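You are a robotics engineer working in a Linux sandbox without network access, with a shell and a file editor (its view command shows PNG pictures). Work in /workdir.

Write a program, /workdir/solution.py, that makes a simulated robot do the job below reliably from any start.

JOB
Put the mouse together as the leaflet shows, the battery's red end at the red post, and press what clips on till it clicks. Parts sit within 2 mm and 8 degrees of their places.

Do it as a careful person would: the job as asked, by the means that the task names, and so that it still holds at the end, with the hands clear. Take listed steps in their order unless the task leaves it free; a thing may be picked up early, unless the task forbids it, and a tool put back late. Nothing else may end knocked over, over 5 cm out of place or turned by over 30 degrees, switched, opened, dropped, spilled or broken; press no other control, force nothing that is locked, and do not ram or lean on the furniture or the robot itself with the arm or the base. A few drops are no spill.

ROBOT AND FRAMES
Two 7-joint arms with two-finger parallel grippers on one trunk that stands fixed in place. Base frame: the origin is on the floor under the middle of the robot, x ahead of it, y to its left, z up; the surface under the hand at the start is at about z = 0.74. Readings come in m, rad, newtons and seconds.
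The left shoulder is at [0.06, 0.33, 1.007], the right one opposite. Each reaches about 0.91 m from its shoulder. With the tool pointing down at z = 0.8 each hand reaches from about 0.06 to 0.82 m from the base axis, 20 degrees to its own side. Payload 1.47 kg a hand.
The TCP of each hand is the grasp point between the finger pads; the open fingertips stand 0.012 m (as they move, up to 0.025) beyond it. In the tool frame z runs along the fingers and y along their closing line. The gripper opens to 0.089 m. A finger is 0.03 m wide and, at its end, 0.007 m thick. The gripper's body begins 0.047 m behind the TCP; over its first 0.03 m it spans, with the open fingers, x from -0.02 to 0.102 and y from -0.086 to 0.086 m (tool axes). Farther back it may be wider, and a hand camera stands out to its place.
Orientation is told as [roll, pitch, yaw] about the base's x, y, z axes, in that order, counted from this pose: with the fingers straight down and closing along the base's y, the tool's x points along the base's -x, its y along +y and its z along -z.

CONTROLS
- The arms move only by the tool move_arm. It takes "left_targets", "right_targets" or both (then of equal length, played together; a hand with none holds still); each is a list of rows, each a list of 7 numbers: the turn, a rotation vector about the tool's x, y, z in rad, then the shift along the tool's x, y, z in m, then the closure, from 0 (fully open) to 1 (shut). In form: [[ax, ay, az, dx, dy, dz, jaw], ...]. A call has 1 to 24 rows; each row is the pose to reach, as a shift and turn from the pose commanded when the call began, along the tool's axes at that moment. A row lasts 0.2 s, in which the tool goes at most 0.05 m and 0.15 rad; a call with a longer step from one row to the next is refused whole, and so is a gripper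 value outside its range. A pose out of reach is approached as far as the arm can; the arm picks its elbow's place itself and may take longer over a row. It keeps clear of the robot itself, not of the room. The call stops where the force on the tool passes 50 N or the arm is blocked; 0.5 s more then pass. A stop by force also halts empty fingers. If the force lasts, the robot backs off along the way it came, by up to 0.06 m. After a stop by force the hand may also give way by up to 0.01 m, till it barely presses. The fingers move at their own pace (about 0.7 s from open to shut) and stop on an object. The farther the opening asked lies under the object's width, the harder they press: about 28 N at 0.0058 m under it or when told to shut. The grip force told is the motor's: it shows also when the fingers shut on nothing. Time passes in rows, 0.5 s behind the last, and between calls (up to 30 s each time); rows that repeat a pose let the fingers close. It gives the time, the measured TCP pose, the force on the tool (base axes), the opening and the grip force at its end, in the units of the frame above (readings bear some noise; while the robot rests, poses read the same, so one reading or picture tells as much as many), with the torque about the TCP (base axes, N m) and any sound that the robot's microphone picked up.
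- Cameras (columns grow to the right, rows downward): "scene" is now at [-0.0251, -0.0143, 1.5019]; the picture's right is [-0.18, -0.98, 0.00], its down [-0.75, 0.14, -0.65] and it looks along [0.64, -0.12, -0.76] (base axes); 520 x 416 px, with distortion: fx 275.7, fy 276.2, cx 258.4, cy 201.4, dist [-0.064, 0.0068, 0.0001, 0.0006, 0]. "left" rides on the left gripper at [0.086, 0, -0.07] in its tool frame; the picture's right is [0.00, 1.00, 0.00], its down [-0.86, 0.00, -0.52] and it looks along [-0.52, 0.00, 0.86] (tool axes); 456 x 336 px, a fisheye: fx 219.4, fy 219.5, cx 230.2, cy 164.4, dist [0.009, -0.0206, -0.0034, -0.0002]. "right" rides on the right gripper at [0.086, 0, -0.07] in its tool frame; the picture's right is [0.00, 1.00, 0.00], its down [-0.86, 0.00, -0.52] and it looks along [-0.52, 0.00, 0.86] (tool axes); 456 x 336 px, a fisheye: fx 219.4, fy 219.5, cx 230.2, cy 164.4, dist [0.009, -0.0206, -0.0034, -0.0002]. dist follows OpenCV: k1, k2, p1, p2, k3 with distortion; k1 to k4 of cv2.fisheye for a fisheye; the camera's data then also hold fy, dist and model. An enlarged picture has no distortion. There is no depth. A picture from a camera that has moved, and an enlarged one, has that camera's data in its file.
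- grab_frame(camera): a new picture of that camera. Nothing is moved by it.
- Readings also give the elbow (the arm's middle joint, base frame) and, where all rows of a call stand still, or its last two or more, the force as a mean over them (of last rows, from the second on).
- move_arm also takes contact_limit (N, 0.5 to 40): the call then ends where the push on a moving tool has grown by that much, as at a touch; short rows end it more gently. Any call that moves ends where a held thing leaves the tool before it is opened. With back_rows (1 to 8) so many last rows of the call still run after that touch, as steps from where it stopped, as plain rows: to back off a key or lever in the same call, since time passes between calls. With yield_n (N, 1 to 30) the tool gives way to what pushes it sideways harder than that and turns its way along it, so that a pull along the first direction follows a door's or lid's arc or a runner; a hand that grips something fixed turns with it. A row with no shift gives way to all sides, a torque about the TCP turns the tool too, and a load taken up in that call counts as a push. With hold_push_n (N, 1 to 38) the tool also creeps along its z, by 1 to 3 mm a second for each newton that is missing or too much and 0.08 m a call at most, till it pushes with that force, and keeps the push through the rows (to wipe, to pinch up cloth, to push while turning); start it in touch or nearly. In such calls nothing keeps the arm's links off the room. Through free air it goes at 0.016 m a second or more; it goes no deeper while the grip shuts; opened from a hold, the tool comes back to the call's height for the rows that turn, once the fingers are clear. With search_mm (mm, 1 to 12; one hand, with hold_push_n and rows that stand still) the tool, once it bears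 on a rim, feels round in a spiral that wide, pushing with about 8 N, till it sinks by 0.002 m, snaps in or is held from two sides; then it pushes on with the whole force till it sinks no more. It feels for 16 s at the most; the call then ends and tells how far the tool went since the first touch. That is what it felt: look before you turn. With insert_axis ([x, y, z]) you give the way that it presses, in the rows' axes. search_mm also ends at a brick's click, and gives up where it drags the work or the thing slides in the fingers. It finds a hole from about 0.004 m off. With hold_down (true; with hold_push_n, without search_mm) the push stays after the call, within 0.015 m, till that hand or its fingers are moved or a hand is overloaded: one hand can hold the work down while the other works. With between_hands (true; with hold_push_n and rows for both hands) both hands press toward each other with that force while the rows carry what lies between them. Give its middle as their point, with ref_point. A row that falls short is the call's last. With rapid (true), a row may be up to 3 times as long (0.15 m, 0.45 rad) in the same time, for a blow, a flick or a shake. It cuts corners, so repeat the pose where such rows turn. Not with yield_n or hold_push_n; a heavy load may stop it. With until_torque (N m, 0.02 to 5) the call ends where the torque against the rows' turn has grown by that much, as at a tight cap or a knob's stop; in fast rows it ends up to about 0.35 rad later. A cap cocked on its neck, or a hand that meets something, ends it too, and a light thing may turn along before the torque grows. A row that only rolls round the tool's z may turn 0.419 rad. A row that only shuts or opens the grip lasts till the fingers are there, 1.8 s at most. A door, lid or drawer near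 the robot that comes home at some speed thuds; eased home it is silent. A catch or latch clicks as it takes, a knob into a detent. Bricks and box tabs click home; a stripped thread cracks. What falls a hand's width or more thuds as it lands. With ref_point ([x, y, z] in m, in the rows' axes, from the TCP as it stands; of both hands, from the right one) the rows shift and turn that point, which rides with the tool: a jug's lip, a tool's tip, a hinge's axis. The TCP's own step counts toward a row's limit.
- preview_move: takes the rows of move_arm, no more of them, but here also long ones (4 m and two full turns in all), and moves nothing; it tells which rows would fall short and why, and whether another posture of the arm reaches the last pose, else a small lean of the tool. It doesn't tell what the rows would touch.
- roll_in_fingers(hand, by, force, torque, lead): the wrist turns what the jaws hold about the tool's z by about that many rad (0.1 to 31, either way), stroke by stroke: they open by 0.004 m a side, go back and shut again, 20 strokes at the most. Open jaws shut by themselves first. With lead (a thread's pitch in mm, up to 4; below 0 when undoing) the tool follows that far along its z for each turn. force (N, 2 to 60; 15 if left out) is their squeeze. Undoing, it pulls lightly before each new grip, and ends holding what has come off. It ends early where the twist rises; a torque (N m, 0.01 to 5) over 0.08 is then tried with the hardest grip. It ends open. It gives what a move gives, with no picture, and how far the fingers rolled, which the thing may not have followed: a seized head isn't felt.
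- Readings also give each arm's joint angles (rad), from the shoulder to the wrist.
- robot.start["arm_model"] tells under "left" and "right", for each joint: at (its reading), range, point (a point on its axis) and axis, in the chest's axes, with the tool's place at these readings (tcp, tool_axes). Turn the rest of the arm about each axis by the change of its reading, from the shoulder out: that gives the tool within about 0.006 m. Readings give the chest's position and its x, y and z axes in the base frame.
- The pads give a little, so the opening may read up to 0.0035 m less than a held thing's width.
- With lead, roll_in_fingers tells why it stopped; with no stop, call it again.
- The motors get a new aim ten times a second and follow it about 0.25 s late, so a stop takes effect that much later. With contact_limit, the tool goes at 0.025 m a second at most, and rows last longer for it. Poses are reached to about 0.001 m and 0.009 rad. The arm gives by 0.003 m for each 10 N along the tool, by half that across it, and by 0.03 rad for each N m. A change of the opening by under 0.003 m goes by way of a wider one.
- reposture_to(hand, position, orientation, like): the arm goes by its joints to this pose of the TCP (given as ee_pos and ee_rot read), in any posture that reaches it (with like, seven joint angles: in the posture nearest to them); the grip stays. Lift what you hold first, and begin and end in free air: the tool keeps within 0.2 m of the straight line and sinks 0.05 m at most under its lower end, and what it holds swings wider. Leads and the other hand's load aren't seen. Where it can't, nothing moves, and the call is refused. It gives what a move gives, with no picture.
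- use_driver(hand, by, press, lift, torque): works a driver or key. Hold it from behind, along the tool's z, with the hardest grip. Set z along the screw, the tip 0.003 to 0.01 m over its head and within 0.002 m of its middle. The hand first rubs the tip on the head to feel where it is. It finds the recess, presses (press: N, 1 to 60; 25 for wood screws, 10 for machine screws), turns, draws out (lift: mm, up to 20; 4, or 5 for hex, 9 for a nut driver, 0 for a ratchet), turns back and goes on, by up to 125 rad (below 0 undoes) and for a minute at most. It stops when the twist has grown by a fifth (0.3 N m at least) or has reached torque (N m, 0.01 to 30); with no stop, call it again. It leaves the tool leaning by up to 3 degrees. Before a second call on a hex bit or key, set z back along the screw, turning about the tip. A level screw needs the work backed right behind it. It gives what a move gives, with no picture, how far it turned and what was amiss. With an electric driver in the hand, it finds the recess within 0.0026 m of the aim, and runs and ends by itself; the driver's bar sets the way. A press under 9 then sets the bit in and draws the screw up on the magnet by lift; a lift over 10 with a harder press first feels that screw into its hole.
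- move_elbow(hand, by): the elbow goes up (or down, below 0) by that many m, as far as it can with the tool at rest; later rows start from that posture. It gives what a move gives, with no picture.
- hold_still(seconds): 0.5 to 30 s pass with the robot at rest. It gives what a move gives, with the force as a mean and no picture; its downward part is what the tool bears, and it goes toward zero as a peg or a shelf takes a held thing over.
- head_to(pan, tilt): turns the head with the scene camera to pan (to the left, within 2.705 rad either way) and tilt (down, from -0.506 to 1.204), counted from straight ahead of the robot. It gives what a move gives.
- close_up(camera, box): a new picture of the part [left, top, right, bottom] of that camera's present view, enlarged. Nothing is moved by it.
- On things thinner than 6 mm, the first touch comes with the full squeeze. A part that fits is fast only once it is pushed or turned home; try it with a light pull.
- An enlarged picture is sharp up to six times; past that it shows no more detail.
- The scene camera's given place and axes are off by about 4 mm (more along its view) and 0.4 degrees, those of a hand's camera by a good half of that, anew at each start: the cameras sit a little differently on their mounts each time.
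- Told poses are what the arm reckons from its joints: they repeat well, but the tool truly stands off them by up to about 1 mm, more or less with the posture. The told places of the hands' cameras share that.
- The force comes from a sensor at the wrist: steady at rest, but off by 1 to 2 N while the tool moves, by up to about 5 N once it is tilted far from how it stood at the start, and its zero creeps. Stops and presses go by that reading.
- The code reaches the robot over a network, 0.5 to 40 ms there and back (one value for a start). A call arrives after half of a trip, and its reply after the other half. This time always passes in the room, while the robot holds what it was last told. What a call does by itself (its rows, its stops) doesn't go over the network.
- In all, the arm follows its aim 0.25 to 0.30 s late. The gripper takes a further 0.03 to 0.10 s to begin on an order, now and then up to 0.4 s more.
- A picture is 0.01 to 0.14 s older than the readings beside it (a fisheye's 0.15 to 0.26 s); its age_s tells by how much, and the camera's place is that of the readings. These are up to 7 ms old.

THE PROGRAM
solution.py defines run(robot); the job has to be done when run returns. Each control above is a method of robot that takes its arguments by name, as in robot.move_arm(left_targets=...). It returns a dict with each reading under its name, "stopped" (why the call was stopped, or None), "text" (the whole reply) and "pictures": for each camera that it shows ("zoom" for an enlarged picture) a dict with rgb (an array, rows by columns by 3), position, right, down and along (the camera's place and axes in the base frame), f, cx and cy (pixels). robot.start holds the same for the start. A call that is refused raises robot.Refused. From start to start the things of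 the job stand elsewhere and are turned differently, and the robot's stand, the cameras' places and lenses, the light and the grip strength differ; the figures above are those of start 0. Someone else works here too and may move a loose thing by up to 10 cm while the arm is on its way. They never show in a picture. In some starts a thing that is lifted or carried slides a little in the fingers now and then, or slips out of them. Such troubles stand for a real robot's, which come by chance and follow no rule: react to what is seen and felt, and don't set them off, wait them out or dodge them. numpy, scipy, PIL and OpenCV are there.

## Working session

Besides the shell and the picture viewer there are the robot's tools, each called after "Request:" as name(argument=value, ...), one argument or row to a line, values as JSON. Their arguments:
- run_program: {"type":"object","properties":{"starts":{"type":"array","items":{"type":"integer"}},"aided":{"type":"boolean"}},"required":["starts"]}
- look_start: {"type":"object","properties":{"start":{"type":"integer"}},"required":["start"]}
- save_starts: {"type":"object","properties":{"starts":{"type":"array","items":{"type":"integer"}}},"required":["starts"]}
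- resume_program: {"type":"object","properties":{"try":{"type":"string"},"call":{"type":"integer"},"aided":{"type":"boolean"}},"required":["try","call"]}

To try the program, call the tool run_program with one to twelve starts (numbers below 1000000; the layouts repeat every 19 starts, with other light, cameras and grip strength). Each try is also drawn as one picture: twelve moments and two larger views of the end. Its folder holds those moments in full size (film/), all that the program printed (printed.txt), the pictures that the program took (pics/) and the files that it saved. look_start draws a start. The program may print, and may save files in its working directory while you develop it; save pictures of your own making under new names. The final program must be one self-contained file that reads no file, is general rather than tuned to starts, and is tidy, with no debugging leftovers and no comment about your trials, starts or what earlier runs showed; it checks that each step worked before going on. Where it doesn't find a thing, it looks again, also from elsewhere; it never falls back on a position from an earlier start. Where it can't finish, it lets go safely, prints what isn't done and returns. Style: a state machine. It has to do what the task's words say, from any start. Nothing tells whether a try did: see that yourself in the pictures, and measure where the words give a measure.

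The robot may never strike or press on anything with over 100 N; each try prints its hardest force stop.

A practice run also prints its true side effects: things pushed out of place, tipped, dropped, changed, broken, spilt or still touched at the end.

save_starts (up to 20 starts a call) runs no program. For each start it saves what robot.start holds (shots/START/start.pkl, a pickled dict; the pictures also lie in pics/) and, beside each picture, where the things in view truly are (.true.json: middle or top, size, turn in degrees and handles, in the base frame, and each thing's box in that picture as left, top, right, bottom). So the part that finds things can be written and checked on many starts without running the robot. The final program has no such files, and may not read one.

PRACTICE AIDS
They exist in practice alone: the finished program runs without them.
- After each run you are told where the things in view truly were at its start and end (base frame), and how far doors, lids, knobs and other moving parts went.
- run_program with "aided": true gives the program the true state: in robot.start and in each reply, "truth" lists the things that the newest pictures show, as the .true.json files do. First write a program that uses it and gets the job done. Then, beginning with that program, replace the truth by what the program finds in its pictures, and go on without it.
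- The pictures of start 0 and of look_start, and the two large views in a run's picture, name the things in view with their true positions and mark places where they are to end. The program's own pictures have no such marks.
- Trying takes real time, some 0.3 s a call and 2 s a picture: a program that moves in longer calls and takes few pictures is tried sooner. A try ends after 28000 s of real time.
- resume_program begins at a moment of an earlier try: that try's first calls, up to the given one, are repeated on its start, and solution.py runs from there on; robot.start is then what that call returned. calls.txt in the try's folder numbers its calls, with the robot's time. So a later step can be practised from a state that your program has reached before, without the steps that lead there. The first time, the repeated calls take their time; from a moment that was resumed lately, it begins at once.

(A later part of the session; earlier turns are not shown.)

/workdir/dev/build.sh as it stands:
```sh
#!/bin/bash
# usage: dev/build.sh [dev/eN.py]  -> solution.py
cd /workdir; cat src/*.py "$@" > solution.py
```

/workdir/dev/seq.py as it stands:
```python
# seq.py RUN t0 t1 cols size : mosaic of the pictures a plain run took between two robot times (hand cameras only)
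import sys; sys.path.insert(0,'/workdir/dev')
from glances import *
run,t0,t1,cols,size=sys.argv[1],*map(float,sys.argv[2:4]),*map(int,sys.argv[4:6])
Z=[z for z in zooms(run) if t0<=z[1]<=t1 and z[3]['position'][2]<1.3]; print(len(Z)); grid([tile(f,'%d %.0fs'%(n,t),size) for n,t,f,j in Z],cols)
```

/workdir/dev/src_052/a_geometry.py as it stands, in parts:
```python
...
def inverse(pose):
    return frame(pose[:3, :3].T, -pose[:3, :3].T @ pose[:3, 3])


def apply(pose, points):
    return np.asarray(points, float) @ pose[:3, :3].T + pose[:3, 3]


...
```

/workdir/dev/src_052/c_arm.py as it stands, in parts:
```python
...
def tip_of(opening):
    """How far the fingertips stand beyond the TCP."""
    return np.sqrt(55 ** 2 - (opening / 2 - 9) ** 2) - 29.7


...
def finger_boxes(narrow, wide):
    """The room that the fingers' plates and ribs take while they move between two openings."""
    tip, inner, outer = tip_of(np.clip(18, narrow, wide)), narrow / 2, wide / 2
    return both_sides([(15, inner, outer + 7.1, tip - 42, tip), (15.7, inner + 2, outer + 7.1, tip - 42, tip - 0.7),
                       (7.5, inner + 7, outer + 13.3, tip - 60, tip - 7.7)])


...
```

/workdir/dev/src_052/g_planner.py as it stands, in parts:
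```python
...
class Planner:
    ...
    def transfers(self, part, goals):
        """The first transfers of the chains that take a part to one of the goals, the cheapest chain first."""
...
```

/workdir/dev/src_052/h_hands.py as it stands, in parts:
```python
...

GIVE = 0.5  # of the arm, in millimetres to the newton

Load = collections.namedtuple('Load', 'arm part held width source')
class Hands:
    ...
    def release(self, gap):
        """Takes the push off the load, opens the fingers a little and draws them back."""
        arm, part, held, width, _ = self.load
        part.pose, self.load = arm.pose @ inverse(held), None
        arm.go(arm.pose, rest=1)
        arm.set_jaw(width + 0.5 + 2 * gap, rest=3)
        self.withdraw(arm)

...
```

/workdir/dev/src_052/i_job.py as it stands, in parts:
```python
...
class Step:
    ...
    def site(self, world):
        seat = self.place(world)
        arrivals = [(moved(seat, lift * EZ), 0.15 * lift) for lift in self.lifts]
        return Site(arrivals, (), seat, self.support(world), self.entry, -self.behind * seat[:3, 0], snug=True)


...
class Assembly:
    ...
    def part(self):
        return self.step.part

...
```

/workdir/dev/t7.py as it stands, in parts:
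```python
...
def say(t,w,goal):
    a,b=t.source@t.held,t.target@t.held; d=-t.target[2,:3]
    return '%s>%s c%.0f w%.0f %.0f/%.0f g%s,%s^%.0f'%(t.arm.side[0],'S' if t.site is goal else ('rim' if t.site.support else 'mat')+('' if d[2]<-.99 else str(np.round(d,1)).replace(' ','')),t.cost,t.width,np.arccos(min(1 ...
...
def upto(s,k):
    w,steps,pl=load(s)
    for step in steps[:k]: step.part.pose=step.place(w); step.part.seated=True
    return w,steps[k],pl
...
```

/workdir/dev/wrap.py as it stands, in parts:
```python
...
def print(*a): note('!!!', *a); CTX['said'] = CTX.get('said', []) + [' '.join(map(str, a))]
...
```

View /workdir/pics/m.png

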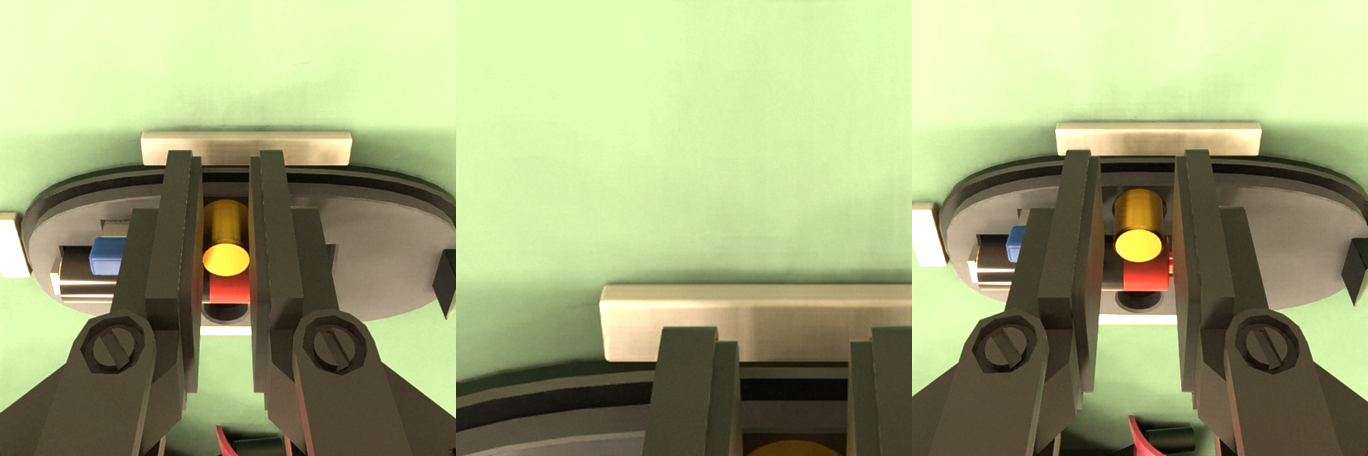

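```bash
cd /workdir; dev/build.sh; grep -l "has left its seat" runs/*/printed.txt runs/*/notes.txt 2>/dev/null | while read f; do echo $f $(grep -h "has left its seat" $f | cut -c1-80 | tr '\n' ';'); done; ls -d runs/04[2-8]_* runs/052_* | wc -l; sed -n 1,175p src/e_world.py
```

```text
runs/052_start159/printed.txt review: the receiver has left its seat;
runs/038_start53/notes.txt [1660] !!! review: the scroll wheel has left its seat;
55


# ---------------------------------------------------------------- the table and what lies on it

TABLE = 740.
ROAM = 150.  # how far from the mat a part is looked for


class Thing:
    """A part or a fixture; the pose of a part is None while it is not known where it is."""

    def __init__(self, kind, pose=None):
        self.kind, self.pose = kind, pose
        self.seated, self.absent = False, []  # whether it is part of the mouse, and where it was looked for in vain

    @property
    def middle(self):
        return apply(self.pose, self.kind.mesh.centre)


def inside(points, box, grown=0.):
    x, y = points[..., 0], points[..., 1]
    return (x > box[0] - grown) & (x < box[1] + grown) & (y > box[2] - grown) & (y < box[3] + grown)


class World:
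    """What is known of the table.  The station is the frame of the mouse, with its origin on the mat."""

    def __init__(self, station, leaflet):
        self.station, self.leaflet = station, leaflet
        self.base, self.board = Thing(BASE, station), Thing(PROJECT_BOARD, station)
        self.fixtures = [self.base] + [Thing(kind, station @ pose) for kind, pose in STANDS]
        self.parts = []
        baskets = [block(*box, -MAT_HEIGHT, BASKET_HEIGHT) for box in BASKETS]
        shirts = [block(*np.add(box, (25, -25, 25, -25)), BASKET_HEIGHT, SHIRT_HEIGHT) for box in BASKETS]
        self.furniture = Mesh(baskets + shirts)
        self.furniture_cloud = np.vstack([self.furniture.cloud(6), PROJECT_BOARD.cloud,
                                          apply(leaflet @ LEAFLET_LEAN, LEAFLET.cloud(5))])

    def things(self, but=None):
        return [thing for thing in self.fixtures + self.parts if thing is not but and thing.pose is not None]

    def screens(self, but=None):
        furniture = [(PROJECT_BOARD.mesh, self.board.pose), (self.furniture, self.station), (LEAFLET, self.leaflet_pose)]
        return furniture + [(thing.kind.mesh, thing.pose) for thing in self.things(but)]

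    @property
    def leaflet_pose(self):
        return self.station @ self.leaflet @ LEAFLET_LEAN

    def obstacles(self, about, but=None, fine=0., far=400.):
        """Points on the things and the furniture round a place; within the fine distance they lie close together."""
        clouds = [apply(self.station, self.furniture_cloud)]
        for thing in self.things(but):
            clouds.append(apply(thing.pose, thing.kind.sparse))
            if np.linalg.norm(thing.middle - about) < fine + thing.kind.mesh.radius:
                points = apply(thing.pose, thing.kind.cloud)
                clouds.append(points[np.linalg.norm(points - about, axis=1) < fine])
        points = np.vstack(clouds)
        return points[np.linalg.norm(points - about, axis=1) < far]

    def room(self, pose, boxes, points):
        """How far some boxes, given in the frame of a pose, stay from the points and from the furniture under them."""
        corners = apply(pose, corners_of(boxes))
        least = (corners[:, 2] - self.ground(corners)).min()
        local = apply(inverse(pose), points[points[:, 2] > corners[:, 2].min() - least])
        local = local[((local > boxes[:, 0].min(0) - least) & (local < boxes[:, 1].max(0) + least)).all(1)]
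        for low, high in boxes:
            least = min(least, np.linalg.norm(np.maximum(np.maximum(low - local, local - high), 0), axis=1).min(initial=least))
        return least

    def correct(self, change):
        self.station = change @ self.station
        for thing in [self.board, *self.things()]:
            thing.pose = change @ thing.pose

    @property
    def mouse(self):
        return [self.base] + [part for part in self.parts if part.seated]

    @property
    def fixed(self):
        return self.fixtures + [part for part in self.parts if part.seated]

    def neighbours(self, part, within):
        """The loose parts that come so near to a part, the nearest first."""
        tree = cKDTree(apply(part.pose, part.kind.sparse))
        gaps = {other: tree.query(apply(other.pose, other.kind.sparse))[0].min()
                for other in self.parts if other is not part and other.pose is not None and not other.seated}
        return sorted((other for other in gaps if gaps[other] < within), key=gaps.get)

    def floor(self, points, grown=0.):
        """The height of the mat or the table under the points."""
        return self.station[2, 3] - MAT_HEIGHT * ~inside(apply(inverse(self.station), points), MAT, grown)

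    def ground(self, points):
        """The height of the furniture under the points: mat, table, baskets, leaflet and the wall beside them."""
        local = apply(inverse(self.station), points)
        height = -MAT_HEIGHT * ~inside(local, MAT)
        for basket in BASKETS:
            height = np.where(inside(local, basket, -25), SHIRT_HEIGHT, np.where(inside(local, basket, -3), BASKET_HEIGHT, height))
        height = np.where(local[..., 0] > TABLE_END, 2000, height)
        local = apply(inverse(self.leaflet), local)
        slope = np.minimum(local[..., 1] * np.tan(LEAFLET_SLOPE), LEAFLET_LENGTH * np.sin(LEAFLET_SLOPE)) - MAT_HEIGHT + 3
        behind = inside(local, (-LEAFLET_WIDTH / 2, LEAFLET_WIDTH / 2, 0, LEAFLET_LENGTH))
        return self.station[2, 3] + np.where(behind, slope, height)

    def gap_under(self, kind, pose, doubt=0.):
        """How far a part is above the floor, as little as the doubt about the mat's rim allows."""
        points = apply(pose, kind.sparse)
        return np.clip(0, *((points[:, 2] - self.floor(points, grown)).min() for grown in (doubt, -doubt)))

    def relief(self, points, things):
        """The height of the floor under the points, or of those of some things that they are over."""
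        def cells(points):
            return tuple(np.moveaxis(np.clip((points - centre)[..., :2] / 2 + 45, 0, 89).astype(int), -1, 0))

        centre, heights = points.reshape(-1, 3).mean(0), np.zeros((90, 90))
        for thing in things:
            if np.linalg.norm(thing.middle - centre) < thing.kind.mesh.radius + 70:
                cloud = apply(thing.pose, thing.kind.cloud)
                np.maximum.at(heights, cells(cloud), cloud[:, 2])
        return np.maximum(heights[cells(points)], self.floor(points))

    def laid(self, kind, views, pixel, attitude):
        """The poses in which a part, seen at a pixel of the first view, rests on the table, the mat, a stand or the mouse.

        It may also be wedged in between: at the height at which the other views show most of its paint.
        """
        height = self.station[2, 3] - ((kind.mesh.hull - kind.mesh.centre) @ attitude[2]).min()
        origins = np.array([views[0].on_level(pixel, height + level) for level in np.arange(-MAT_HEIGHT, 37)])
        points = origins[:, None] + (kind.sparse - kind.mesh.centre) @ attitude.T
        gaps = np.array([(points[..., 2] - under).min(1) for under in (self.floor(points), self.relief(points, self.fixed))])
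        chosen, wedged = (np.abs(gaps) < np.abs(gaps).min(1, keepdims=True) + 0.1).any(0), (gaps[0] > 2) & (gaps[1] < -2)
        if wedged.any() and len(views) > 1:
            painted = sum(sampled(view.paint(name), view.pixels(points)).mean(1) for view in views[1:] for name in kind.paints)
            best = np.argmax(painted * (gaps[0] > -1) * (gaps[1] < 1))
            chosen[best] |= wedged[best]
        return [frame(attitude, origin - attitude @ kind.mesh.centre) for origin in origins[chosen]]

    def clashes(self, part, pose):
        """Whether a part at this pose would be well inside of the furniture or of another thing."""
        points = apply(pose, part.kind.sparse)
        near = [thing for thing in self.things(part)
                if np.linalg.norm(thing.middle - points.mean(0)) < thing.kind.mesh.radius + part.kind.mesh.radius]
        under = np.maximum(self.ground(points), self.relief(points, self.mouse if self.base in near else []))
        return (under > points[:, 2] + 4).mean() > 0.2 or any(
            (thing.kind.depth(apply(inverse(thing.pose), points)) > -1).mean() > 0.5 for thing in near if thing not in self.mouse)

    def open_ground(self, view, part, under=()):
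        """A mask of where a picture may show a part: on the mat, on the table round it or on some things of other colours."""
        pixels = np.mgrid[:view.size[0]:4, :view.size[1]:4].T + 1.5
        level = self.station[2, 3]
        free = inside(apply(inverse(self.station), view.on_level(pixels, level)), MAT, ROAM)
        for height in (0, BASKET_HEIGHT - 1):
            free &= self.ground(view.on_level(pixels, level + height)) < level + max(height, 25)
        mask = cv2.resize(free.astype('f4'), tuple(view.size), interpolation=cv2.INTER_NEAREST)
        for thing in self.things(part):
            alike = set(thing.kind.paints) & set(part.kind.paints) - {'black'}
            if (alike or thing not in under) and view.within(view.pixels(thing.middle), -200):
                outline = cv2.convexHull(view.pixels(apply(thing.pose, thing.kind.mesh.hull)).astype('i4'))
                cv2.polylines(cv2.fillPoly(mask, [outline], 0), [outline], True, 0, 3)
        return mask

    def hush(self, view, part):
        """Marks in a view the edges of the mat and of a part's twin in the mouse, which could be taken for its own."""
        for thing in [self.board, *(other for other in self.mouse if other.kind is part.kind and other is not part)]:
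            view.discount(thing.kind.mesh, thing.pose)

    def guesses(self, part, views, pixels, downs, keep=8):
        """Poses of a part that is seen near one of these pixels of the first view, the likeliest first."""
        kind, view, screens = part.kind, views[0], self.screens(part)
        turns = attitudes(kind, downs)
        found = sorted((entry for pixel in pixels for entry in match(
            kind, view, pixel, self.floor(view.on_level(pixel, self.station[2, 3])), turns)[:8 * keep]), key=lambda e: -e[0])
```

```bash
cd /workdir; sed -n 18,125p src/b_models.py; grep -n "RECEIVER\b" -A5 src/b_models.py | head -30; cat dev/t7.py
```

```text
UPRIGHT = [(0, 0, -1)]
ON_EDGE = turn(EX, 90 * DEG)

# A way to set a part down: the side that is down when it is let go and when it has come to rest, and the cost.  So that
# a finger can reach below the part, it may be set at the rim of the mat, with one of its ledges outward, a margin inside.
Laying = collections.namedtuple('Laying', 'down rest cost ledges margin', defaults=(0., (), 1.5))
STANDING = Laying(-EZ, -EZ, ledges=(EX, EY))
# A way to hold a part: the line along which the fingers close, the points that each can bear on, and the cost.
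Pinch = collections.namedtuple('Pinch', 'axis faces cost', defaults=(0.,))


def standing_up(*sides):
    """Layings for a part that stands up by itself when it is let go with one of these sides down."""
    return [STANDING] + [Laying(unit(side), -EZ, 1.5) for side in sides]


class Kind:
    """A sort of thing: its shape and paints, where fingers can pinch it and which sides it rests on.

    The squeeze is how far under its width the fingers are told to shut; a tapering part springs out of a hard grip.
    """

    def __init__(self, name, surfaces, loops=(), bulk=(), paints=(), pinches=(), downs=UPRIGHT, axis=EZ, folds=1,
                 flip=None, marks=(), layings=(STANDING,), spacing=1., squeeze=6.5):
        self.name, self.surfaces, self.mesh, self.pinches = name, surfaces, Mesh(surfaces, loops), pinches
        self.paints, self.marks, self.layings, self.squeeze = paints, marks, layings, squeeze
        self.cloud = Mesh([*surfaces, *bulk]).cloud(spacing)
        self.sparse = self.cloud[np.unique(np.round(self.cloud * 5 / self.mesh.radius), axis=0, return_index=True)[1]]
        self.sparse = np.vstack([self.sparse, self.mesh.hull])
        self.walls = ConvexHull(self.sparse).equations
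        self.downs, self.axis, self.round = unit(downs), axis, folds > 2
        self.symmetries = [turn(axis, 2 * np.pi * k / folds) for k in range(folds)]
        if flip is not None:
            self.symmetries += [pose @ turn(flip, np.pi) for pose in self.symmetries]

    def folds_about(self, down):
        """How often the thing looks the same in a full turn about the vertical while this side is down."""
        return sum(np.linalg.norm(same[:3, :3] @ down - down) < 0.01 for same in self.symmetries)

    def side_down(self, pose):
        """Of the sides that the thing can rest on, the one that is most nearly down in a pose."""
        return min((same[:3, :3] @ down for same in self.symmetries for down in self.downs), key=lambda down: pose[2, :3] @ down)

    def nearest(self, pose, to):
        """The pose that looks the same as this one and is turned least from the other."""
        if self.round:
            pose = min((pose @ same for same in self.symmetries), key=lambda p: angle_of(inverse(to) @ p))
            return frame(rot(turn_between(to[:3, :3] @ self.axis, pose[:3, :3] @ self.axis)) @ to[:3, :3], pose[:3, 3])
        return min((pose @ same for same in self.symmetries), key=lambda p: angle_of(inverse(to) @ p))

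    def levelled(self, pose):
        """The pose of a round part, rolled so that its first pinch is level."""
        axis = pose[:3, :3] @ self.axis
        if not self.round or abs(axis[2]) > 0.99:
            return pose
        across, level = pose[:3, :3] @ next(way.axis for way in self.pinches if way.axis @ self.axis == 0), np.cross(axis, EZ)
        return pose @ turn(self.axis, np.arctan2(np.cross(across, level) @ axis, across @ level))

    def apart(self, pose, other):
        """Distance between the middles and angle between the attitudes of two poses."""
        pose = self.nearest(pose, other)
        middles = apply(pose, self.mesh.centre), apply(other, self.mesh.centre)
        return np.linalg.norm(middles[0] - middles[1]), angle_of(inverse(other) @ pose)

    def alike(self, pose, other):
        distance, angle = self.apart(pose, other)
        return distance < 0.3 * self.mesh.radius and angle < 20 * DEG

    def depth(self, points):
        """How deep points, given in the thing's frame, lie inside its hull."""
        return -(points @ self.walls[:, :3].T + self.walls[:, 3]).max(1)


def pinch(axis, x, y, z):
    """The two faces of a box across an axis, as points; a single number stands for plus and minus that."""
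    spans = [span if np.ndim(span) else (-span, span) for span in (x, y, z)]
    lines = [np.linspace(low, high, 1 + int(min(np.ceil(high - low), 12))) for low, high in spans]
    return Pinch(axis, [np.array(list(itertools.product(*[[spans[k][end]] if axis[k] else lines[k] for k in range(3)])))
                        for end in (0, 1)])


def turned(profile, paints=0, x=0., y=0., count=24, pose=None):
    return loft([ring(circle(radius, x, y, count), z) for radius, z in profile], paints, pose=pose)


def rounded(half_x, half_y, corner, profile):
    return loft([ring(oblong(half_x - inset, half_y - inset, corner=corner - inset / 2), z) for inset, z in profile])


def arc(a, b, power, start, end, count):
    angles = np.linspace(start, end, count)
    rays = np.c_[np.cos(angles), np.sin(angles)]
    return rays * [a, b] * (np.abs(rays) ** power).sum(1, keepdims=True) ** (-1 / power)


def pocket(shape):
    return loft([ring(shape(grown), z) for grown, z in ((1.3, 3.5), (1.3, 9), (1, 9), (0.73, 9), (0, 8.27), (0, 4))],
                [UNSEEN, UNSEEN, 0, 0, 0], caps=(UNSEEN, 0))


def fork(x, y, paint=0):
    prong = np.array([[5, 11.5], [5, 16.3], [3.16, 16.3], [1.83, 14.2], [1.83, 11.5]])
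    return [block(x - 5, x + 5, y - 1.53, y + 1.53, 0, 11.5, paint)] + [
        prism(prong * [side, 1] + [x, 0], -y - 1.53, -y + 1.53, paint, ON_EDGE) for side in (1, -1)]


def make_base():
    """The base with the blocks that keep it in its place, and its mesh without them."""
193:RECEIVER = Kind('receiver', [block(-6, 6, -2.1, 2.1, 0, 9.9, 1),
194-                             rounded(7, 3.05, 1.1, [(0.8, 9.9), (0, 10.7), (0, 16.2), (0.8, 17)])],
195-                paints=['blue'], downs=UPRIGHT + [(1, 0, -0.09), (0, 1, -0.09), EZ], folds=2,
196-                pinches=[pinch(EY, 6, 3.05, (10.7, 16.2)), pinch(EX, 7, 2, (10.7, 16.2)), pinch(EZ, 6, 2.1, (0, 17))])
197-BATTERY = Kind('battery', [turned([(6.95, -24.75), (6.95, 12.2), (6.95, 23.3), (2.5, 23.3), (2.5, 24.75)], [0, 1, 2, 2],
198-                                  pose=turn(EY, 90 * DEG))],
# offline planner check on located poses:  t7.py STARTS(comma) [steps]
exec(open('/workdir/dev/t5.py').read().split("if __name__")[0])
def say(t,w,goal):
    a,b=t.source@t.held,t.target@t.held; d=-t.target[2,:3]
    return '%s>%s c%.0f w%.0f %.0f/%.0f g%s,%s^%.0f'%(t.arm.side[0],'S' if t.site is goal else ('rim' if t.site.support else 'mat')+('' if d[2]<-.99 else str(np.round(d,1)).replace(' ','')),t.cost,t.width,np.arccos(min(1,-a[2,2]))/DEG,np.arccos(min(1,-b[2,2]))/DEG,*t.gaps,t.target[2,3]-t.site.rest[2,3])
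def runof(s): return '018_start0' if s==0 else '02%d_start%d'%(4 if s<10 else 5,s)
def load(s):
    S=loadlog(runof(s))[-1]['world']; w=World(S['station'],S['leaflet']); steps=leaflet_steps(); w.parts=[x.part for x in steps]
    for p,(_,q) in zip(w.parts,S['parts']): g=w.gap_under(p.kind,q,1.); p.pose=moved(q,-g*EZ) if abs(g)<1.2 else q
    return w,steps,Planner(w,Rig(FakeRobot(s)).arms)
def upto(s,k):
    w,steps,pl=load(s)
    for step in steps[:k]: step.part.pose=step.place(w); step.part.seated=True
    return w,steps[k],pl
if __name__=='__main__':
  only=[int(a) for a in sys.argv[2:]]
  for s in map(int,sys.argv[1].split(',')):
    w,steps,pl=load(s)
    for i,step in enumerate(steps):
        t0=time.time(); out=[]; goal=step.site(w)
        for n in range(5 if not only or i in only else 0):
            ts=pl.transfers(step.part,[goal])
            if not ts:
                sh=pl.shove(step.part,0)
                if not sh: out.append('NO PLAN'); break
                c=apply(sh.start,finger_corners(0))[:,2].min()-apply(step.part.pose,step.part.kind.sparse)[:,2].min()
                out.append('shove %s %s z%s y%s h%.1f'%(sh.arm.side[0],np.round(sh.sweep@w.station[:3,:3])[:2],np.round(sh.start[:3,2]@w.station[:3,:3],1),np.round(sh.start[:3,1]@w.station[:3,:3],1),c)); step.part.pose=sh.outcome; continue
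            out.append(say(ts[0],w,goal)); step.part.pose=ts[0].site.departures[0][0] if ts[0].site.departures else ts[0].site.rest
            if ts[0].site is goal: break
        step.part.pose=goal.rest; step.part.seated=True
        if out: print(s,i,step.part.kind.name[:6].ljust(6),'%.0fs'%(time.time()-t0),' | '.join(out),flush=True)
```

```bash
cd /workdir; cat > dev/t31.py <<'E'
# weight 1 / battery at the seat: where the fingers stand relative to the receiver
exec(open('/workdir/dev/t7.py').read().split("if __name__=='__main__'")[0])
K=int(sys.argv[2])
for s in map(int,sys.argv[1].split(',')):
    w,step,pl=upto(s,K); goal=step.site(w); out=''
    for n in range(4):
        ts=pl.transfers(step.part,[goal])
        if not ts: out='no plan'; break
        t=ts[0]
        if t.site is goal:
            T=inverse(w.station)@t.target@t.held; tip=apply(T,(0,0,tip_of(t.width))); q=apply(inverse(t.target@t.held)@w.parts[0].pose,RECEIVER.cloud)
            d=[np.linalg.norm(np.maximum(np.maximum(lo-q,q-hi),0),axis=1).min() for lo,hi in finger_boxes(t.width-.6,t.width+2*t.gaps[1])]
            out+=' %s tip %s y %s plate %.1f rib %.1f'%(say(t,w,goal),tip.round(1),T[:3,1].round(2),min(d[:4]),min(d[4:])); break
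        step.part.pose=t.site.departures[0][0] if t.site.departures else t.site.rest; out+='+'
    print(s,out,flush=True)
E
time python dev/t31.py 0,1,2,3,4,5,6,7,8,9,10,11,12,13,14,15,16,17,18 2
```

```text
0  l>S c5 w12 20/20 g3.0,2.0^0 tip [-5.  28.4 16.3] y [ 1.  0. -0.] plate 1.9 rib 1.8
1  l>S c5 w12 20/20 g3.0,2.0^0 tip [-5.  28.4 16.3] y [ 1. -0. -0.] plate 1.9 rib 1.8
2  r>S c5 w12 0/0 g3.0,2.0^0 tip [-5.  27.  11.1] y [ 1. -0. -0.] plate 1.9 rib 2.5
3  l>S c5 w12 10/10 g3.0,2.0^0 tip [-5.  27.9 13.9] y [ 1.  0. -0.] plate 1.9 rib 2.1
4  l>S c5 w12 10/10 g3.0,2.0^0 tip [-5.  27.9 13.9] y [1. 0. 0.] plate 1.9 rib 2.1
5  r>S c4 w12 0/0 g3.0,2.0^0 tip [-5.  27.  11.1] y [ 1.  0. -0.] plate 1.9 rib 2.4
6  l>S c5 w12 10/10 g3.0,2.0^0 tip [-5.  27.9 13.9] y [1. 0. 0.] plate 1.9 rib 2.1
7  l>S c5 w12 10/10 g3.0,2.0^0 tip [-5.  27.9 13.9] y [1. 0. 0.] plate 1.9 rib 2.1
8  r>S c5 w12 0/0 g3.0,2.0^0 tip [-5.  27.  11.1] y [ 1. -0.  0.] plate 1.9 rib 2.4
9  r>S c5 w12 0/0 g3.0,2.0^0 tip [-5.  27.  11.1] y [ 1. -0. -0.] plate 1.9 rib 2.4
10  r>S c5 w12 20/20 g3.0,2.0^0 tip [-5.  28.4 16.3] y [1. 0. 0.] plate 1.9 rib 1.8
11  r>S c5 w12 10/10 g3.0,2.0^0 tip [-5.  27.9 13.9] y [ 1. -0.  0.] plate 1.9 rib 2.1
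12  l>S c5 w12 0/0 g3.0,2.0^0 tip [-5.  27.  11.1] y [1. 0. 0.] plate 1.9 rib 2.5
13  l>S c5 w12 20/20 g3.0,2.0^0 tip [-5.  28.4 16.3] y [ 1. -0. -0.] plate 1.9 rib 1.8
14  l>S c5 w12 10/10 g3.0,2.0^0 tip [-5.  27.9 13.9] y [1. 0. 0.] plate 1.9 rib 2.1
15  l>S c5 w12 10/10 g3.0,2.0^0 tip [-5.  27.9 13.9] y [ 1. -0. -0.] plate 1.9 rib 2.1
16  r>S c5 w12 0/0 g3.0,2.0^0 tip [-5.  27.  11.1] y [ 1. -0.  0.] plate 1.9 rib 2.5
17  l>S c5 w12 10/10 g3.0,2.0^0 tip [-5.  27.9 13.9] y [1. 0. 0.] plate 1.9 rib 2.1
18  r>S c5 w12 0/0 g3.0,2.0^0 tip [-5.  27.  11.1] y [1. 0. 0.] plate 1.9 rib 2.4
real	0m25.191s
user	0m44.390s
sys	0m0.188s
```

```bash
cd /workdir; cat > solution.py <<'E'
import numpy as np
def run(robot):
    at = np.zeros(3)
    def go(x, up, w):
        nonlocal at
        goal = np.array([x, 0, -up]) / 1000; d = goal - at; at = goal
        return robot.move_arm(left_targets=[[0, 0, 0, *map(float, d), 1 - w / 88.7]] * 4)
    go(0, 3.5, 5.5); go(0, 3.5, 16.5)
    for x, up in ((3, 3.5), (3, 0), (2, 0), (1, 0), (0, 2.5), (0, 1.5), (0, 0), (0, 0), (-1, 0), (-1, 0)):
        go(x, 3.5, 16.5); go(x, up, 16.5); a = go(x, up, 5.5); s = go(x, up, 16.5)
        r = robot.close_up(camera='left', box=[150, 130, 310, 290]); T = {t['name']: t for t in r['truth']}
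        print(x, up, s['left_ee_pos'], a['left_opening'], s['left_opening'], T['blue receiver']['tilt'], T.get('black mouse base', {}).get('yaw'))
        if T['blue receiver']['tilt'] > 10: break
E
```

```text
(no output)
```

Request:
resume_program(
  try="052_start159",
  call=312,
  aided=true,
)

```text
start 159: the program ran to its end; ended at 517 s after 52 calls; force stops 0; side effects: none; picture: runs/057_start159/film.png
truly, at the start (base frame, m): blue receiver middle [0.523, 0.21, 0.759], turned -106.0 degrees; brass weight middle [0.694, 0.285, 0.759], turned -100.0 degrees; yellow lens middle [0.649, 0.092, 0.758], turned -105.0 degrees; mouse circuit board middle [0.572, 0.132, 0.767], turned -90.0 degrees; mouse battery middle [0.799, 0.359, 0.747], turned -48.0 degrees; red microswitch middle [0.484, 0.272, 0.743], turned -73.0 degrees; white speed button middle [0.681, 0.145, 0.763], turned -128.0 degrees; pink button cover middle [0.544, -0.002, 0.761], turned 172.0 degrees; grey button cover middle [0.644, -0.249, 0.761], turned -74.0 degrees; pink palm shell middle [0.547, 0.053, 0.768], turned -49.0 degrees; green project board middle [0.637, 0.002, 0.753], turned -90.0 degrees; black mouse base middle [0.667, 0.002, 0.761], turned -90.0 degrees; blue t-shirt middle [0.569, 0.464, 0.773], its own corners (two of the hem, then the upper outer ends) [[0.689, 0.427, 0.746], [0.576, 0.526, 0.746], [0.557, 0.5, 0.745], [0.613, 0.389, 0.745]], the middle of its top edge [0.505, 0.488, 0.749], 20% lying open; cream basket middle [0.582, 0.47, 0.77], turned -90.0 degrees
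truly, at the end (base frame, m): blue receiver middle [0.68, 0.031, 0.763], turned 90.0 degrees; brass weight middle [0.788, -0.05, 0.748], turned -113.0 degrees; brass weight middle [0.684, 0.007, 0.763], turned -90.0 degrees; yellow lens middle [0.649, 0.092, 0.758], turned -105.0 degrees; mouse circuit board middle [0.572, 0.132, 0.767], turned -90.0 degrees; grey scroll wheel middle [0.732, -0.123, 0.764], turned -90.0 degrees; mouse battery middle [0.667, 0.024, 0.762], turned -90.0 degrees; red microswitch middle [0.632, 0.244, 0.756], turned -78.0 degrees; white speed button middle [0.681, 0.145, 0.763], turned -128.0 degrees; pink button cover middle [0.544, -0.002, 0.761], turned 172.0 degrees; grey button cover middle [0.644, -0.249, 0.761], turned -74.0 degrees; pink palm shell middle [0.547, 0.053, 0.768], turned -49.0 degrees; black mouse base middle [0.667, 0.002, 0.761], turned -90.0 degrees; green project board middle [0.637, 0.002, 0.753], turned -90.0 degrees; mouse leaflet middle [0.918, 0.011, 0.873], turned -90.0 degrees; green t-shirt middle [0.57, -0.472, 0.773], its own corners (two of the hem, then the upper outer ends) [[0.689, -0.509, 0.746], [0.577, -0.41, 0.746], [0.557, -0.436, 0.745], [0.613, -0.547, 0.745]], the middle of its top edge [0.505, -0.448, 0.749], 20% lying open
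3 3.5 [0.6961, 0.0075, 0.7904] 0.0115 0.0168 0 -90.0
3 0 [0.6959, 0.0074, 0.7866] 0.0115 0.0168 0 -90.0
2 0 [0.695, 0.0074, 0.7864] 0.0115 0.0168 0 -90.0
1 0 [0.6937, 0.0073, 0.7868] 0.0115 0.0168 0 -90.0
0 2.5 [0.6929, 0.0071, 0.7895] 0.0115 0.0168 0 -90.0
0 1.5 [0.6929, 0.0072, 0.7884] 0.0115 0.0168 0 -90.0
0 0 [0.6926, 0.0074, 0.7867] 0.0115 0.0168 0 -90.0
0 0 [0.6926, 0.0075, 0.7865] 0.0115 0.0168 0 -90.0
-1 0 [0.6921, 0.007, 0.7871] 0.0115 0.0168 0 -90.0
-1 0 [0.6916, 0.0072, 0.7867] 0.0115 0.0168 0 -90.0
```

```bash
cd /workdir; cat > solution.py <<'E'
import numpy as np
def run(robot):
    def tell(tag, s):
        r = robot.close_up(camera='left', box=[150, 130, 310, 290]); T = {t['name']: t for t in r['truth']}
        print(tag, s['clock'], s['left_ee_pos'], s['left_opening'], s['left_finger_force'], T['blue receiver']['tilt'], T.get('black mouse base', {}).get('yaw'))
    tell('start', robot.start)
    for w in (8.6, 11.7, 16.5):
        tell(w, robot.move_arm(left_targets=[[0, 0, 0, 0, 0, 0, 1 - w / 88.7]] * 4))
E
```

```text
(no output)
```

Request:
resume_program(
  try="052_start159",
  call=312,
  aided=true,
)

```text
start 159: the program ran to its end; ended at 460 s after 7 calls; force stops 0; side effects: none; picture: runs/058_start159/film.png
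truly, at the start (base frame, m): blue receiver middle [0.523, 0.21, 0.759], turned -106.0 degrees; brass weight middle [0.694, 0.285, 0.759], turned -100.0 degrees; yellow lens middle [0.649, 0.092, 0.758], turned -105.0 degrees; mouse circuit board middle [0.572, 0.132, 0.767], turned -90.0 degrees; mouse battery middle [0.799, 0.359, 0.747], turned -48.0 degrees; red microswitch middle [0.484, 0.272, 0.743], turned -73.0 degrees; white speed button middle [0.681, 0.145, 0.763], turned -128.0 degrees; pink button cover middle [0.544, -0.002, 0.761], turned 172.0 degrees; grey button cover middle [0.644, -0.249, 0.761], turned -74.0 degrees; pink palm shell middle [0.547, 0.053, 0.768], turned -49.0 degrees; green project board middle [0.637, 0.002, 0.753], turned -90.0 degrees; black mouse base middle [0.667, 0.002, 0.761], turned -90.0 degrees; blue t-shirt middle [0.569, 0.464, 0.773], its own corners (two of the hem, then the upper outer ends) [[0.689, 0.427, 0.746], [0.576, 0.526, 0.746], [0.557, 0.5, 0.745], [0.613, 0.389, 0.745]], the middle of its top edge [0.505, 0.488, 0.749], 20% lying open; cream basket middle [0.582, 0.47, 0.77], turned -90.0 degrees
truly, at the end (base frame, m): blue receiver middle [0.681, 0.03, 0.763], turned 90.0 degrees; brass weight middle [0.788, -0.05, 0.748], turned -113.0 degrees; brass weight middle [0.684, 0.007, 0.763], turned -85.0 degrees; yellow lens middle [0.649, 0.092, 0.758], turned -105.0 degrees; mouse circuit board middle [0.572, 0.132, 0.767], turned -90.0 degrees; grey scroll wheel middle [0.732, -0.123, 0.764], turned -90.0 degrees; mouse battery middle [0.667, 0.023, 0.762], turned -91.0 degrees; red microswitch middle [0.632, 0.244, 0.756], turned -78.0 degrees; white speed button middle [0.681, 0.145, 0.763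], turned -128.0 degrees; pink button cover middle [0.544, -0.002, 0.761], turned 172.0 degrees; grey button cover middle [0.644, -0.249, 0.761], turned -74.0 degrees; pink palm shell middle [0.547, 0.053, 0.768], turned -49.0 degrees; black mouse base middle [0.667, 0.002, 0.761], turned -91.0 degrees; green project board middle [0.637, 0.002, 0.753], turned -90.0 degrees; mouse leaflet middle [0.918, 0.011, 0.873], turned -90.0 degrees; green t-shirt middle [0.57, -0.472, 0.773], its own corners (two of the hem, then the upper outer ends) [[0.689, -0.509, 0.746], [0.577, -0.41, 0.746], [0.557, -0.436, 0.745], [0.613, -0.547, 0.745]], the middle of its top edge [0.505, -0.448, 0.749], 20% lying open
start 455.6 [0.6927, 0.0072, 0.7867] 0.012 24.3 0 -90.0
8.6 457.0 [0.6926, 0.0072, 0.7867] 0.012 10.0 0 -90.0
11.7 458.4 [0.6926, 0.0073, 0.7866] 0.012 0.1 0 -91.0
16.5 459.7 [0.6926, 0.0073, 0.7866] 0.0161 0.0 0 -91.0
```

```bash
cd /workdir; cat > solution.py <<'E'
import numpy as np
def run(robot):
    at = np.zeros(3)
    def go(x, y, up, w, n=4):
        nonlocal at
        goal = np.array([x, y, -up]) / 1000; d = goal - at; at = goal
        return robot.move_arm(left_targets=[[0, 0, 0, *map(float, d), 1 - w / 88.7]] * n)
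    def tell(tag, a, s):
        r = robot.close_up(camera='left', box=[150, 130, 310, 290]); T = {t['name']: t for t in r['truth']}
        print(tag, s['left_ee_pos'], a['left_opening'], a['left_ft_force'], s['left_opening'], T['blue receiver']['tilt'])
        return T['blue receiver']['tilt'] > 10
    a = go(0, 0, 3, 5.5); a = go(0, 0, 0.5, 5.5); s = go(0, 0, 0.5, 16.5)
    if tell('first', a, s): return
    for w, up in ((16.5, 0), (16.5, -0.5), (17.5, 0), (18.5, 0), (19.5, 0), (20.5, 0), (21.5, 0), (22.5, 0)):
        go(0, 0, 0, 5.5); go(0, 0, 3, 5.5, 2); a = go(0, 0, up, 5.5); s = go(0, 0, up, w)
        if tell((w, up), a, s): return
E
```

```text
(no output)
```

Request:
resume_program(
  try="052_start159",
  call=312,
  aided=true,
)

```text
start 159: the program ran to its end; ended at 505 s after 44 calls; force stops 0; side effects: ms base is still touched; ms receiver is still touched; picture: runs/059_start159/film.png
truly, at the start (base frame, m): blue receiver middle [0.523, 0.21, 0.759], turned -106.0 degrees; brass weight middle [0.694, 0.285, 0.759], turned -100.0 degrees; yellow lens middle [0.649, 0.092, 0.758], turned -105.0 degrees; mouse circuit board middle [0.572, 0.132, 0.767], turned -90.0 degrees; mouse battery middle [0.799, 0.359, 0.747], turned -48.0 degrees; red microswitch middle [0.484, 0.272, 0.743], turned -73.0 degrees; white speed button middle [0.681, 0.145, 0.763], turned -128.0 degrees; pink button cover middle [0.544, -0.002, 0.761], turned 172.0 degrees; grey button cover middle [0.644, -0.249, 0.761], turned -74.0 degrees; pink palm shell middle [0.547, 0.053, 0.768], turned -49.0 degrees; green project board middle [0.637, 0.002, 0.753], turned -90.0 degrees; black mouse base middle [0.667, 0.002, 0.761], turned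 -90.0 degrees; blue t-shirt middle [0.569, 0.464, 0.773], its own corners (two of the hem, then the upper outer ends) [[0.689, 0.427, 0.746], [0.576, 0.526, 0.746], [0.557, 0.5, 0.745], [0.613, 0.389, 0.745]], the middle of its top edge [0.505, 0.488, 0.749], 20% lying open; cream basket middle [0.582, 0.47, 0.77], turned -90.0 degrees
truly, at the end (base frame, m): blue receiver middle [0.681, 0.032, 0.765], turned 90.0 degrees; brass weight middle [0.788, -0.05, 0.748], turned -113.0 degrees; brass weight middle [0.684, 0.006, 0.763], turned -89.0 degrees; yellow lens middle [0.649, 0.092, 0.758], turned -105.0 degrees; mouse circuit board middle [0.572, 0.132, 0.767], turned -90.0 degrees; grey scroll wheel middle [0.732, -0.123, 0.764], turned -90.0 degrees; mouse battery middle [0.667, 0.023, 0.762], turned -90.0 degrees; red microswitch middle [0.632, 0.244, 0.756], turned -78.0 degrees; white speed button middle [0.681, 0.145, 0.763], turned -128.0 degrees; pink button cover middle [0.544, -0.002, 0.761], turned 172.0 degrees; grey button cover middle [0.644, -0.249, 0.761], turned -74.0 degrees; pink palm shell middle [0.547, 0.053, 0.768], turned -49.0 degrees; black mouse base middle [0.667, 0.002, 0.761], turned -90.0 degrees; green project board middle [0.637, 0.002, 0.753], turned -90.0 degrees; mouse leaflet middle [0.918, 0.011, 0.873], turned -90.0 degrees; green t-shirt middle [0.57, -0.472, 0.773], its own corners (two of the hem, then the upper outer ends) [[0.689, -0.509, 0.746], [0.577, -0.41, 0.746], [0.557, -0.436, 0.745], [0.613, -0.547, 0.745]], the middle of its top edge [0.505, -0.448, 0.749], 20% lying open
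first [0.6924, 0.0072, 0.7875] 0.012 [0.3, -0.2, -0.3] 0.0163 0
(16.5, 0) [0.6927, 0.0071, 0.7863] 0.012 [0.2, -0.1, 0.2] 0.0168 0
(16.5, -0.5) [0.6926, 0.007, 0.7862] 0.012 [0.2, -0.4, 0.1] 0.0168 0
(17.5, 0) [0.6928, 0.0069, 0.7871] 0.0115 [0.3, -0.4, 2.5] 0.0175 0
(18.5, 0) [0.6928, 0.0069, 0.7872] 0.0115 [0.1, -0.2, -0.1] 0.0187 0
(19.5, 0) [0.6927, 0.0074, 0.7872] 0.0115 [0.3, -0.2, 0.4] 0.0196 1
(20.5, 0) [0.6926, 0.0075, 0.7875] 0.0115 [0.2, -0.2, -0.1] 0.0199 1
(21.5, 0) [0.6928, 0.0073, 0.7867] 0.0115 [0.1, 0.0, -0.1] 0.0211 1
(22.5, 0) [0.6923, 0.0074, 0.7868] 0.0115 [0.4, -0.2, -0.1] 0.0223 14
```

```bash
cd /workdir; for r in 052 055 056 057 058 059; do echo $r $(awk 'NR>1 && $1>311 && $1<335 && $4=="move_arm" {printf "%d:%.1f ", $1, $2-p} {p=$2}' runs/${r}_start159/calls.txt); done; ls runs/054_start159 runs/054_start159/pics | tail -12
```

```text
052 312:0.9 313:1.8 314:1.1 315:1.2 316:1.8 317:1.5 320:2.2 321:2.0 323:1.9 325:1.7 327:1.8 329:1.6 333:2.0 334:1.7
055 312:0.9 314:1.8 316:1.6 317:1.5 319:1.6 320:1.5 322:1.6 323:1.6 325:1.5 326:1.6 328:1.5
056 312:0.9 315:1.4 317:1.8
057 312:0.9 313:1.4 314:1.5 315:1.4 316:1.3 317:1.6 318:1.6 320:1.3 321:1.4 322:1.5 323:1.6 325:1.4 326:1.3 327:1.6 328:1.5 330:1.3 331:1.4 332:1.5 333:1.6
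058 312:0.9 314:1.4 316:1.4 318:1.3
059 312:0.9 313:1.4 314:1.3 315:1.8 317:1.6 318:0.9 319:1.4 320:1.5 322:1.6 323:1.0 324:1.3 325:1.8 327:1.5 328:1.5 329:1.4 330:1.6 332:1.5 333:1.0 334:1.3
runs/054_start159:
calls.txt
film
film.png
pics
printed.txt
solution.py

runs/054_start159/pics:
357_zoom.json
357_zoom.png
```

```bash
cd /workdir; cat > solution.py <<'E'
def run(robot):
    s = robot.hold_still(seconds=2.5); print(s['left_ee_pos'], s['left_ft_force'], s['left_torque'], s['left_opening'])
    s = robot.move_arm(left_targets=[[0, 0, 0, 0, 0, 0, 1 - 16.5 / 88.7]] * 4)
    r = robot.close_up(camera='left', box=[150, 130, 310, 290]); T = {t['name']: t for t in r['truth']}
    print(s['left_ee_pos'], s['left_opening'], T['blue receiver']['tilt'], s['text'][:60])
E
```

```text
(no output)
```

Request:
resume_program(
  try="052_start159",
  call=312,
  aided=true,
)

```text
start 159: the program ran to its end; ended at 460 s after 3 calls; force stops 0; side effects: none; picture: runs/060_start159/film.png
truly, at the start (base frame, m): blue receiver middle [0.523, 0.21, 0.759], turned -106.0 degrees; brass weight middle [0.694, 0.285, 0.759], turned -100.0 degrees; yellow lens middle [0.649, 0.092, 0.758], turned -105.0 degrees; mouse circuit board middle [0.572, 0.132, 0.767], turned -90.0 degrees; mouse battery middle [0.799, 0.359, 0.747], turned -48.0 degrees; red microswitch middle [0.484, 0.272, 0.743], turned -73.0 degrees; white speed button middle [0.681, 0.145, 0.763], turned -128.0 degrees; pink button cover middle [0.544, -0.002, 0.761], turned 172.0 degrees; grey button cover middle [0.644, -0.249, 0.761], turned -74.0 degrees; pink palm shell middle [0.547, 0.053, 0.768], turned -49.0 degrees; green project board middle [0.637, 0.002, 0.753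], turned -90.0 degrees; black mouse base middle [0.667, 0.002, 0.761], turned -90.0 degrees; blue t-shirt middle [0.569, 0.464, 0.773], its own corners (two of the hem, then the upper outer ends) [[0.689, 0.427, 0.746], [0.576, 0.526, 0.746], [0.557, 0.5, 0.745], [0.613, 0.389, 0.745]], the middle of its top edge [0.505, 0.488, 0.749], 20% lying open; cream basket middle [0.582, 0.47, 0.77], turned -90.0 degrees
truly, at the end (base frame, m): blue receiver middle [0.681, 0.034, 0.765], turned 89.0 degrees; brass weight middle [0.788, -0.05, 0.748], turned -113.0 degrees; brass weight middle [0.684, 0.006, 0.763], turned -85.0 degrees; yellow lens middle [0.649, 0.092, 0.758], turned -105.0 degrees; mouse circuit board middle [0.572, 0.132, 0.767], turned -90.0 degrees; grey scroll wheel middle [0.732, -0.123, 0.764], turned -90.0 degrees; mouse battery middle [0.667, 0.023, 0.762], turned -91.0 degrees; red microswitch middle [0.632, 0.244, 0.756], turned -78.0 degrees; white speed button middle [0.681, 0.145, 0.763], turned -128.0 degrees; pink button cover middle [0.544, -0.002, 0.761], turned 172.0 degrees; grey button cover middle [0.644, -0.249, 0.761], turned -74.0 degrees; pink palm shell middle [0.547, 0.053, 0.768], turned -49.0 degrees; black mouse base middle [0.667, 0.002, 0.761], turned -91.0 degrees; green project board middle [0.637, 0.002, 0.753], turned -90.0 degrees; mouse leaflet middle [0.918, 0.011, 0.873], turned -90.0 degrees; green t-shirt middle [0.57, -0.472, 0.773], its own corners (two of the hem, then the upper outer ends) [[0.689, -0.509, 0.746], [0.577, -0.41, 0.746], [0.557, -0.436, 0.745], [0.613, -0.547, 0.745]], the middle of its top edge [0.505, -0.448, 0.749], 20% lying open
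[0.6928, 0.0072, 0.7867] [0.2, 0.0, 0.3] [0.01, 0.03, -0.01] 0.012
[0.693, 0.0076, 0.7867] 0.0163 51 clock: 460.4
left_ee_pos: [0.693, 0.0076, 0.7867]
left_ee_ro
```

```bash
cd /workdir; cat > solution.py <<'E'
def run(robot):
    for w in (8.7, 16.5):
        s = robot.move_arm(left_targets=[[0, 0, 0, 0, 0, 0, 1 - w / 88.7]] * (2 if w < 10 else 4))
        r = robot.close_up(camera='left', box=[150, 130, 310, 290]); T = {t['name']: t for t in r['truth']}
        print(s['clock'], s['left_ee_pos'], s['left_opening'], s['left_finger_force'], s['left_ft_force'], T['blue receiver']['tilt'], T['black mouse base']['yaw'])
E
```

```text
(no output)
```

Request:
resume_program(
  try="052_start159",
  call=312,
  aided=true,
)

```text
start 159: the program ran to its end; ended at 458 s after 4 calls; force stops 0; side effects: none; picture: runs/061_start159/film.png
truly, at the start (base frame, m): blue receiver middle [0.523, 0.21, 0.759], turned -106.0 degrees; brass weight middle [0.694, 0.285, 0.759], turned -100.0 degrees; yellow lens middle [0.649, 0.092, 0.758], turned -105.0 degrees; mouse circuit board middle [0.572, 0.132, 0.767], turned -90.0 degrees; mouse battery middle [0.799, 0.359, 0.747], turned -48.0 degrees; red microswitch middle [0.484, 0.272, 0.743], turned -73.0 degrees; white speed button middle [0.681, 0.145, 0.763], turned -128.0 degrees; pink button cover middle [0.544, -0.002, 0.761], turned 172.0 degrees; grey button cover middle [0.644, -0.249, 0.761], turned -74.0 degrees; pink palm shell middle [0.547, 0.053, 0.768], turned -49.0 degrees; green project board middle [0.637, 0.002, 0.753], turned -90.0 degrees; black mouse base middle [0.667, 0.002, 0.761], turned -90.0 degrees; blue t-shirt middle [0.569, 0.464, 0.773], its own corners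 (two of the hem, then the upper outer ends) [[0.689, 0.427, 0.746], [0.576, 0.526, 0.746], [0.557, 0.5, 0.745], [0.613, 0.389, 0.745]], the middle of its top edge [0.505, 0.488, 0.749], 20% lying open; cream basket middle [0.582, 0.47, 0.77], turned -90.0 degrees
truly, at the end (base frame, m): blue receiver middle [0.681, 0.031, 0.763], turned 90.0 degrees; brass weight middle [0.788, -0.05, 0.748], turned -113.0 degrees; brass weight middle [0.683, 0.007, 0.763], turned -85.0 degrees; yellow lens middle [0.649, 0.092, 0.758], turned -105.0 degrees; mouse circuit board middle [0.572, 0.132, 0.767], turned -90.0 degrees; grey scroll wheel middle [0.732, -0.123, 0.764], turned -90.0 degrees; mouse battery middle [0.667, 0.024, 0.762], turned -90.0 degrees; red microswitch middle [0.632, 0.244, 0.756], turned -78.0 degrees; white speed button middle [0.681, 0.145, 0.763], turned -128.0 degrees; pink button cover middle [0.544, -0.002, 0.761], turned 172.0 degrees; grey button cover middle [0.644, -0.249, 0.761], turned -74.0 degrees; pink palm shell middle [0.547, 0.053, 0.768], turned -49.0 degrees; black mouse base middle [0.667, 0.002, 0.761], turned -90.0 degrees; green project board middle [0.637, 0.002, 0.753], turned -90.0 degrees; mouse leaflet middle [0.918, 0.011, 0.873], turned -90.0 degrees; green t-shirt middle [0.57, -0.472, 0.773], its own corners (two of the hem, then the upper outer ends) [[0.689, -0.509, 0.746], [0.577, -0.41, 0.746], [0.557, -0.436, 0.745], [0.613, -0.547, 0.745]], the middle of its top edge [0.505, -0.448, 0.749], 20% lying open
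456.6 [0.6926, 0.0072, 0.7867] 0.012 9.6 [0.2, 0.0, 0.5] 0 -90.0
458.1 [0.6926, 0.0072, 0.7867] 0.0161 0.1 [0.2, -0.1, 0.1] 0 -90.0
```

```bash
cd /workdir; python - <<'E'
import sys; sys.path.insert(0,'dev')
s=open('src/h_hands.py').read()
old='''        """Takes the push off the load, opens the fingers a little and draws them back."""
        arm, part, held, width, _ = self.load
        part.pose, self.load = arm.pose @ inverse(held), None
        arm.go(arm.pose, rest=1)
'''
new='''        """Takes the push off the load, eases a hard squeeze, opens the fingers a little and draws them back."""
        arm, part, held, width, _ = self.load
        part.pose, self.load = arm.pose @ inverse(held), None
        if arm.jaw + EASING < width - 2:
            arm.jaw += EASING
        arm.go(arm.pose, rest=1)
'''
assert old in s; s=s.replace(old,new)
old="GIVE = 0.5  # of the arm, in millimetres to the newton\n"
s=s.replace(old,old+"EASING = 3.2  # a little more than the least change of the opening that the gripper makes directly\n")
open('src/h_hands.py','w').write(s)
E
dev/build.sh
grep -n "SWITCH = \|LENS = \|WEIGHT = " -A5 src/b_models.py | grep -n "pinch"; python dev/seq.py 052_start157 1230 1600 8 190
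```

```text
2:201-              downs=UPRIGHT + [EY], folds=12, flip=EX, pinches=[pinch(EX, 6, 0, 7.8), pinch(EZ, 3.5, 3.5, 8.5)])
5:204-            pinches=[pinch(EY, 3.4, 4.95, (4.1, 13.4)), pinch(EX, 3.4, 4.95, (4.1, 13.4)),
6:205-                     pinch(EY, 6, 8, (0, 4.1)), pinch(EX, 6, 8, (0, 4.1)), pinch(EZ, 3.4, 4.95, (0, 13.4))])
10:209-              pinches=[pinch(axis, 6.35, 2.85, (0, 9)) for axis in (EX, EY, EZ)])
36
```

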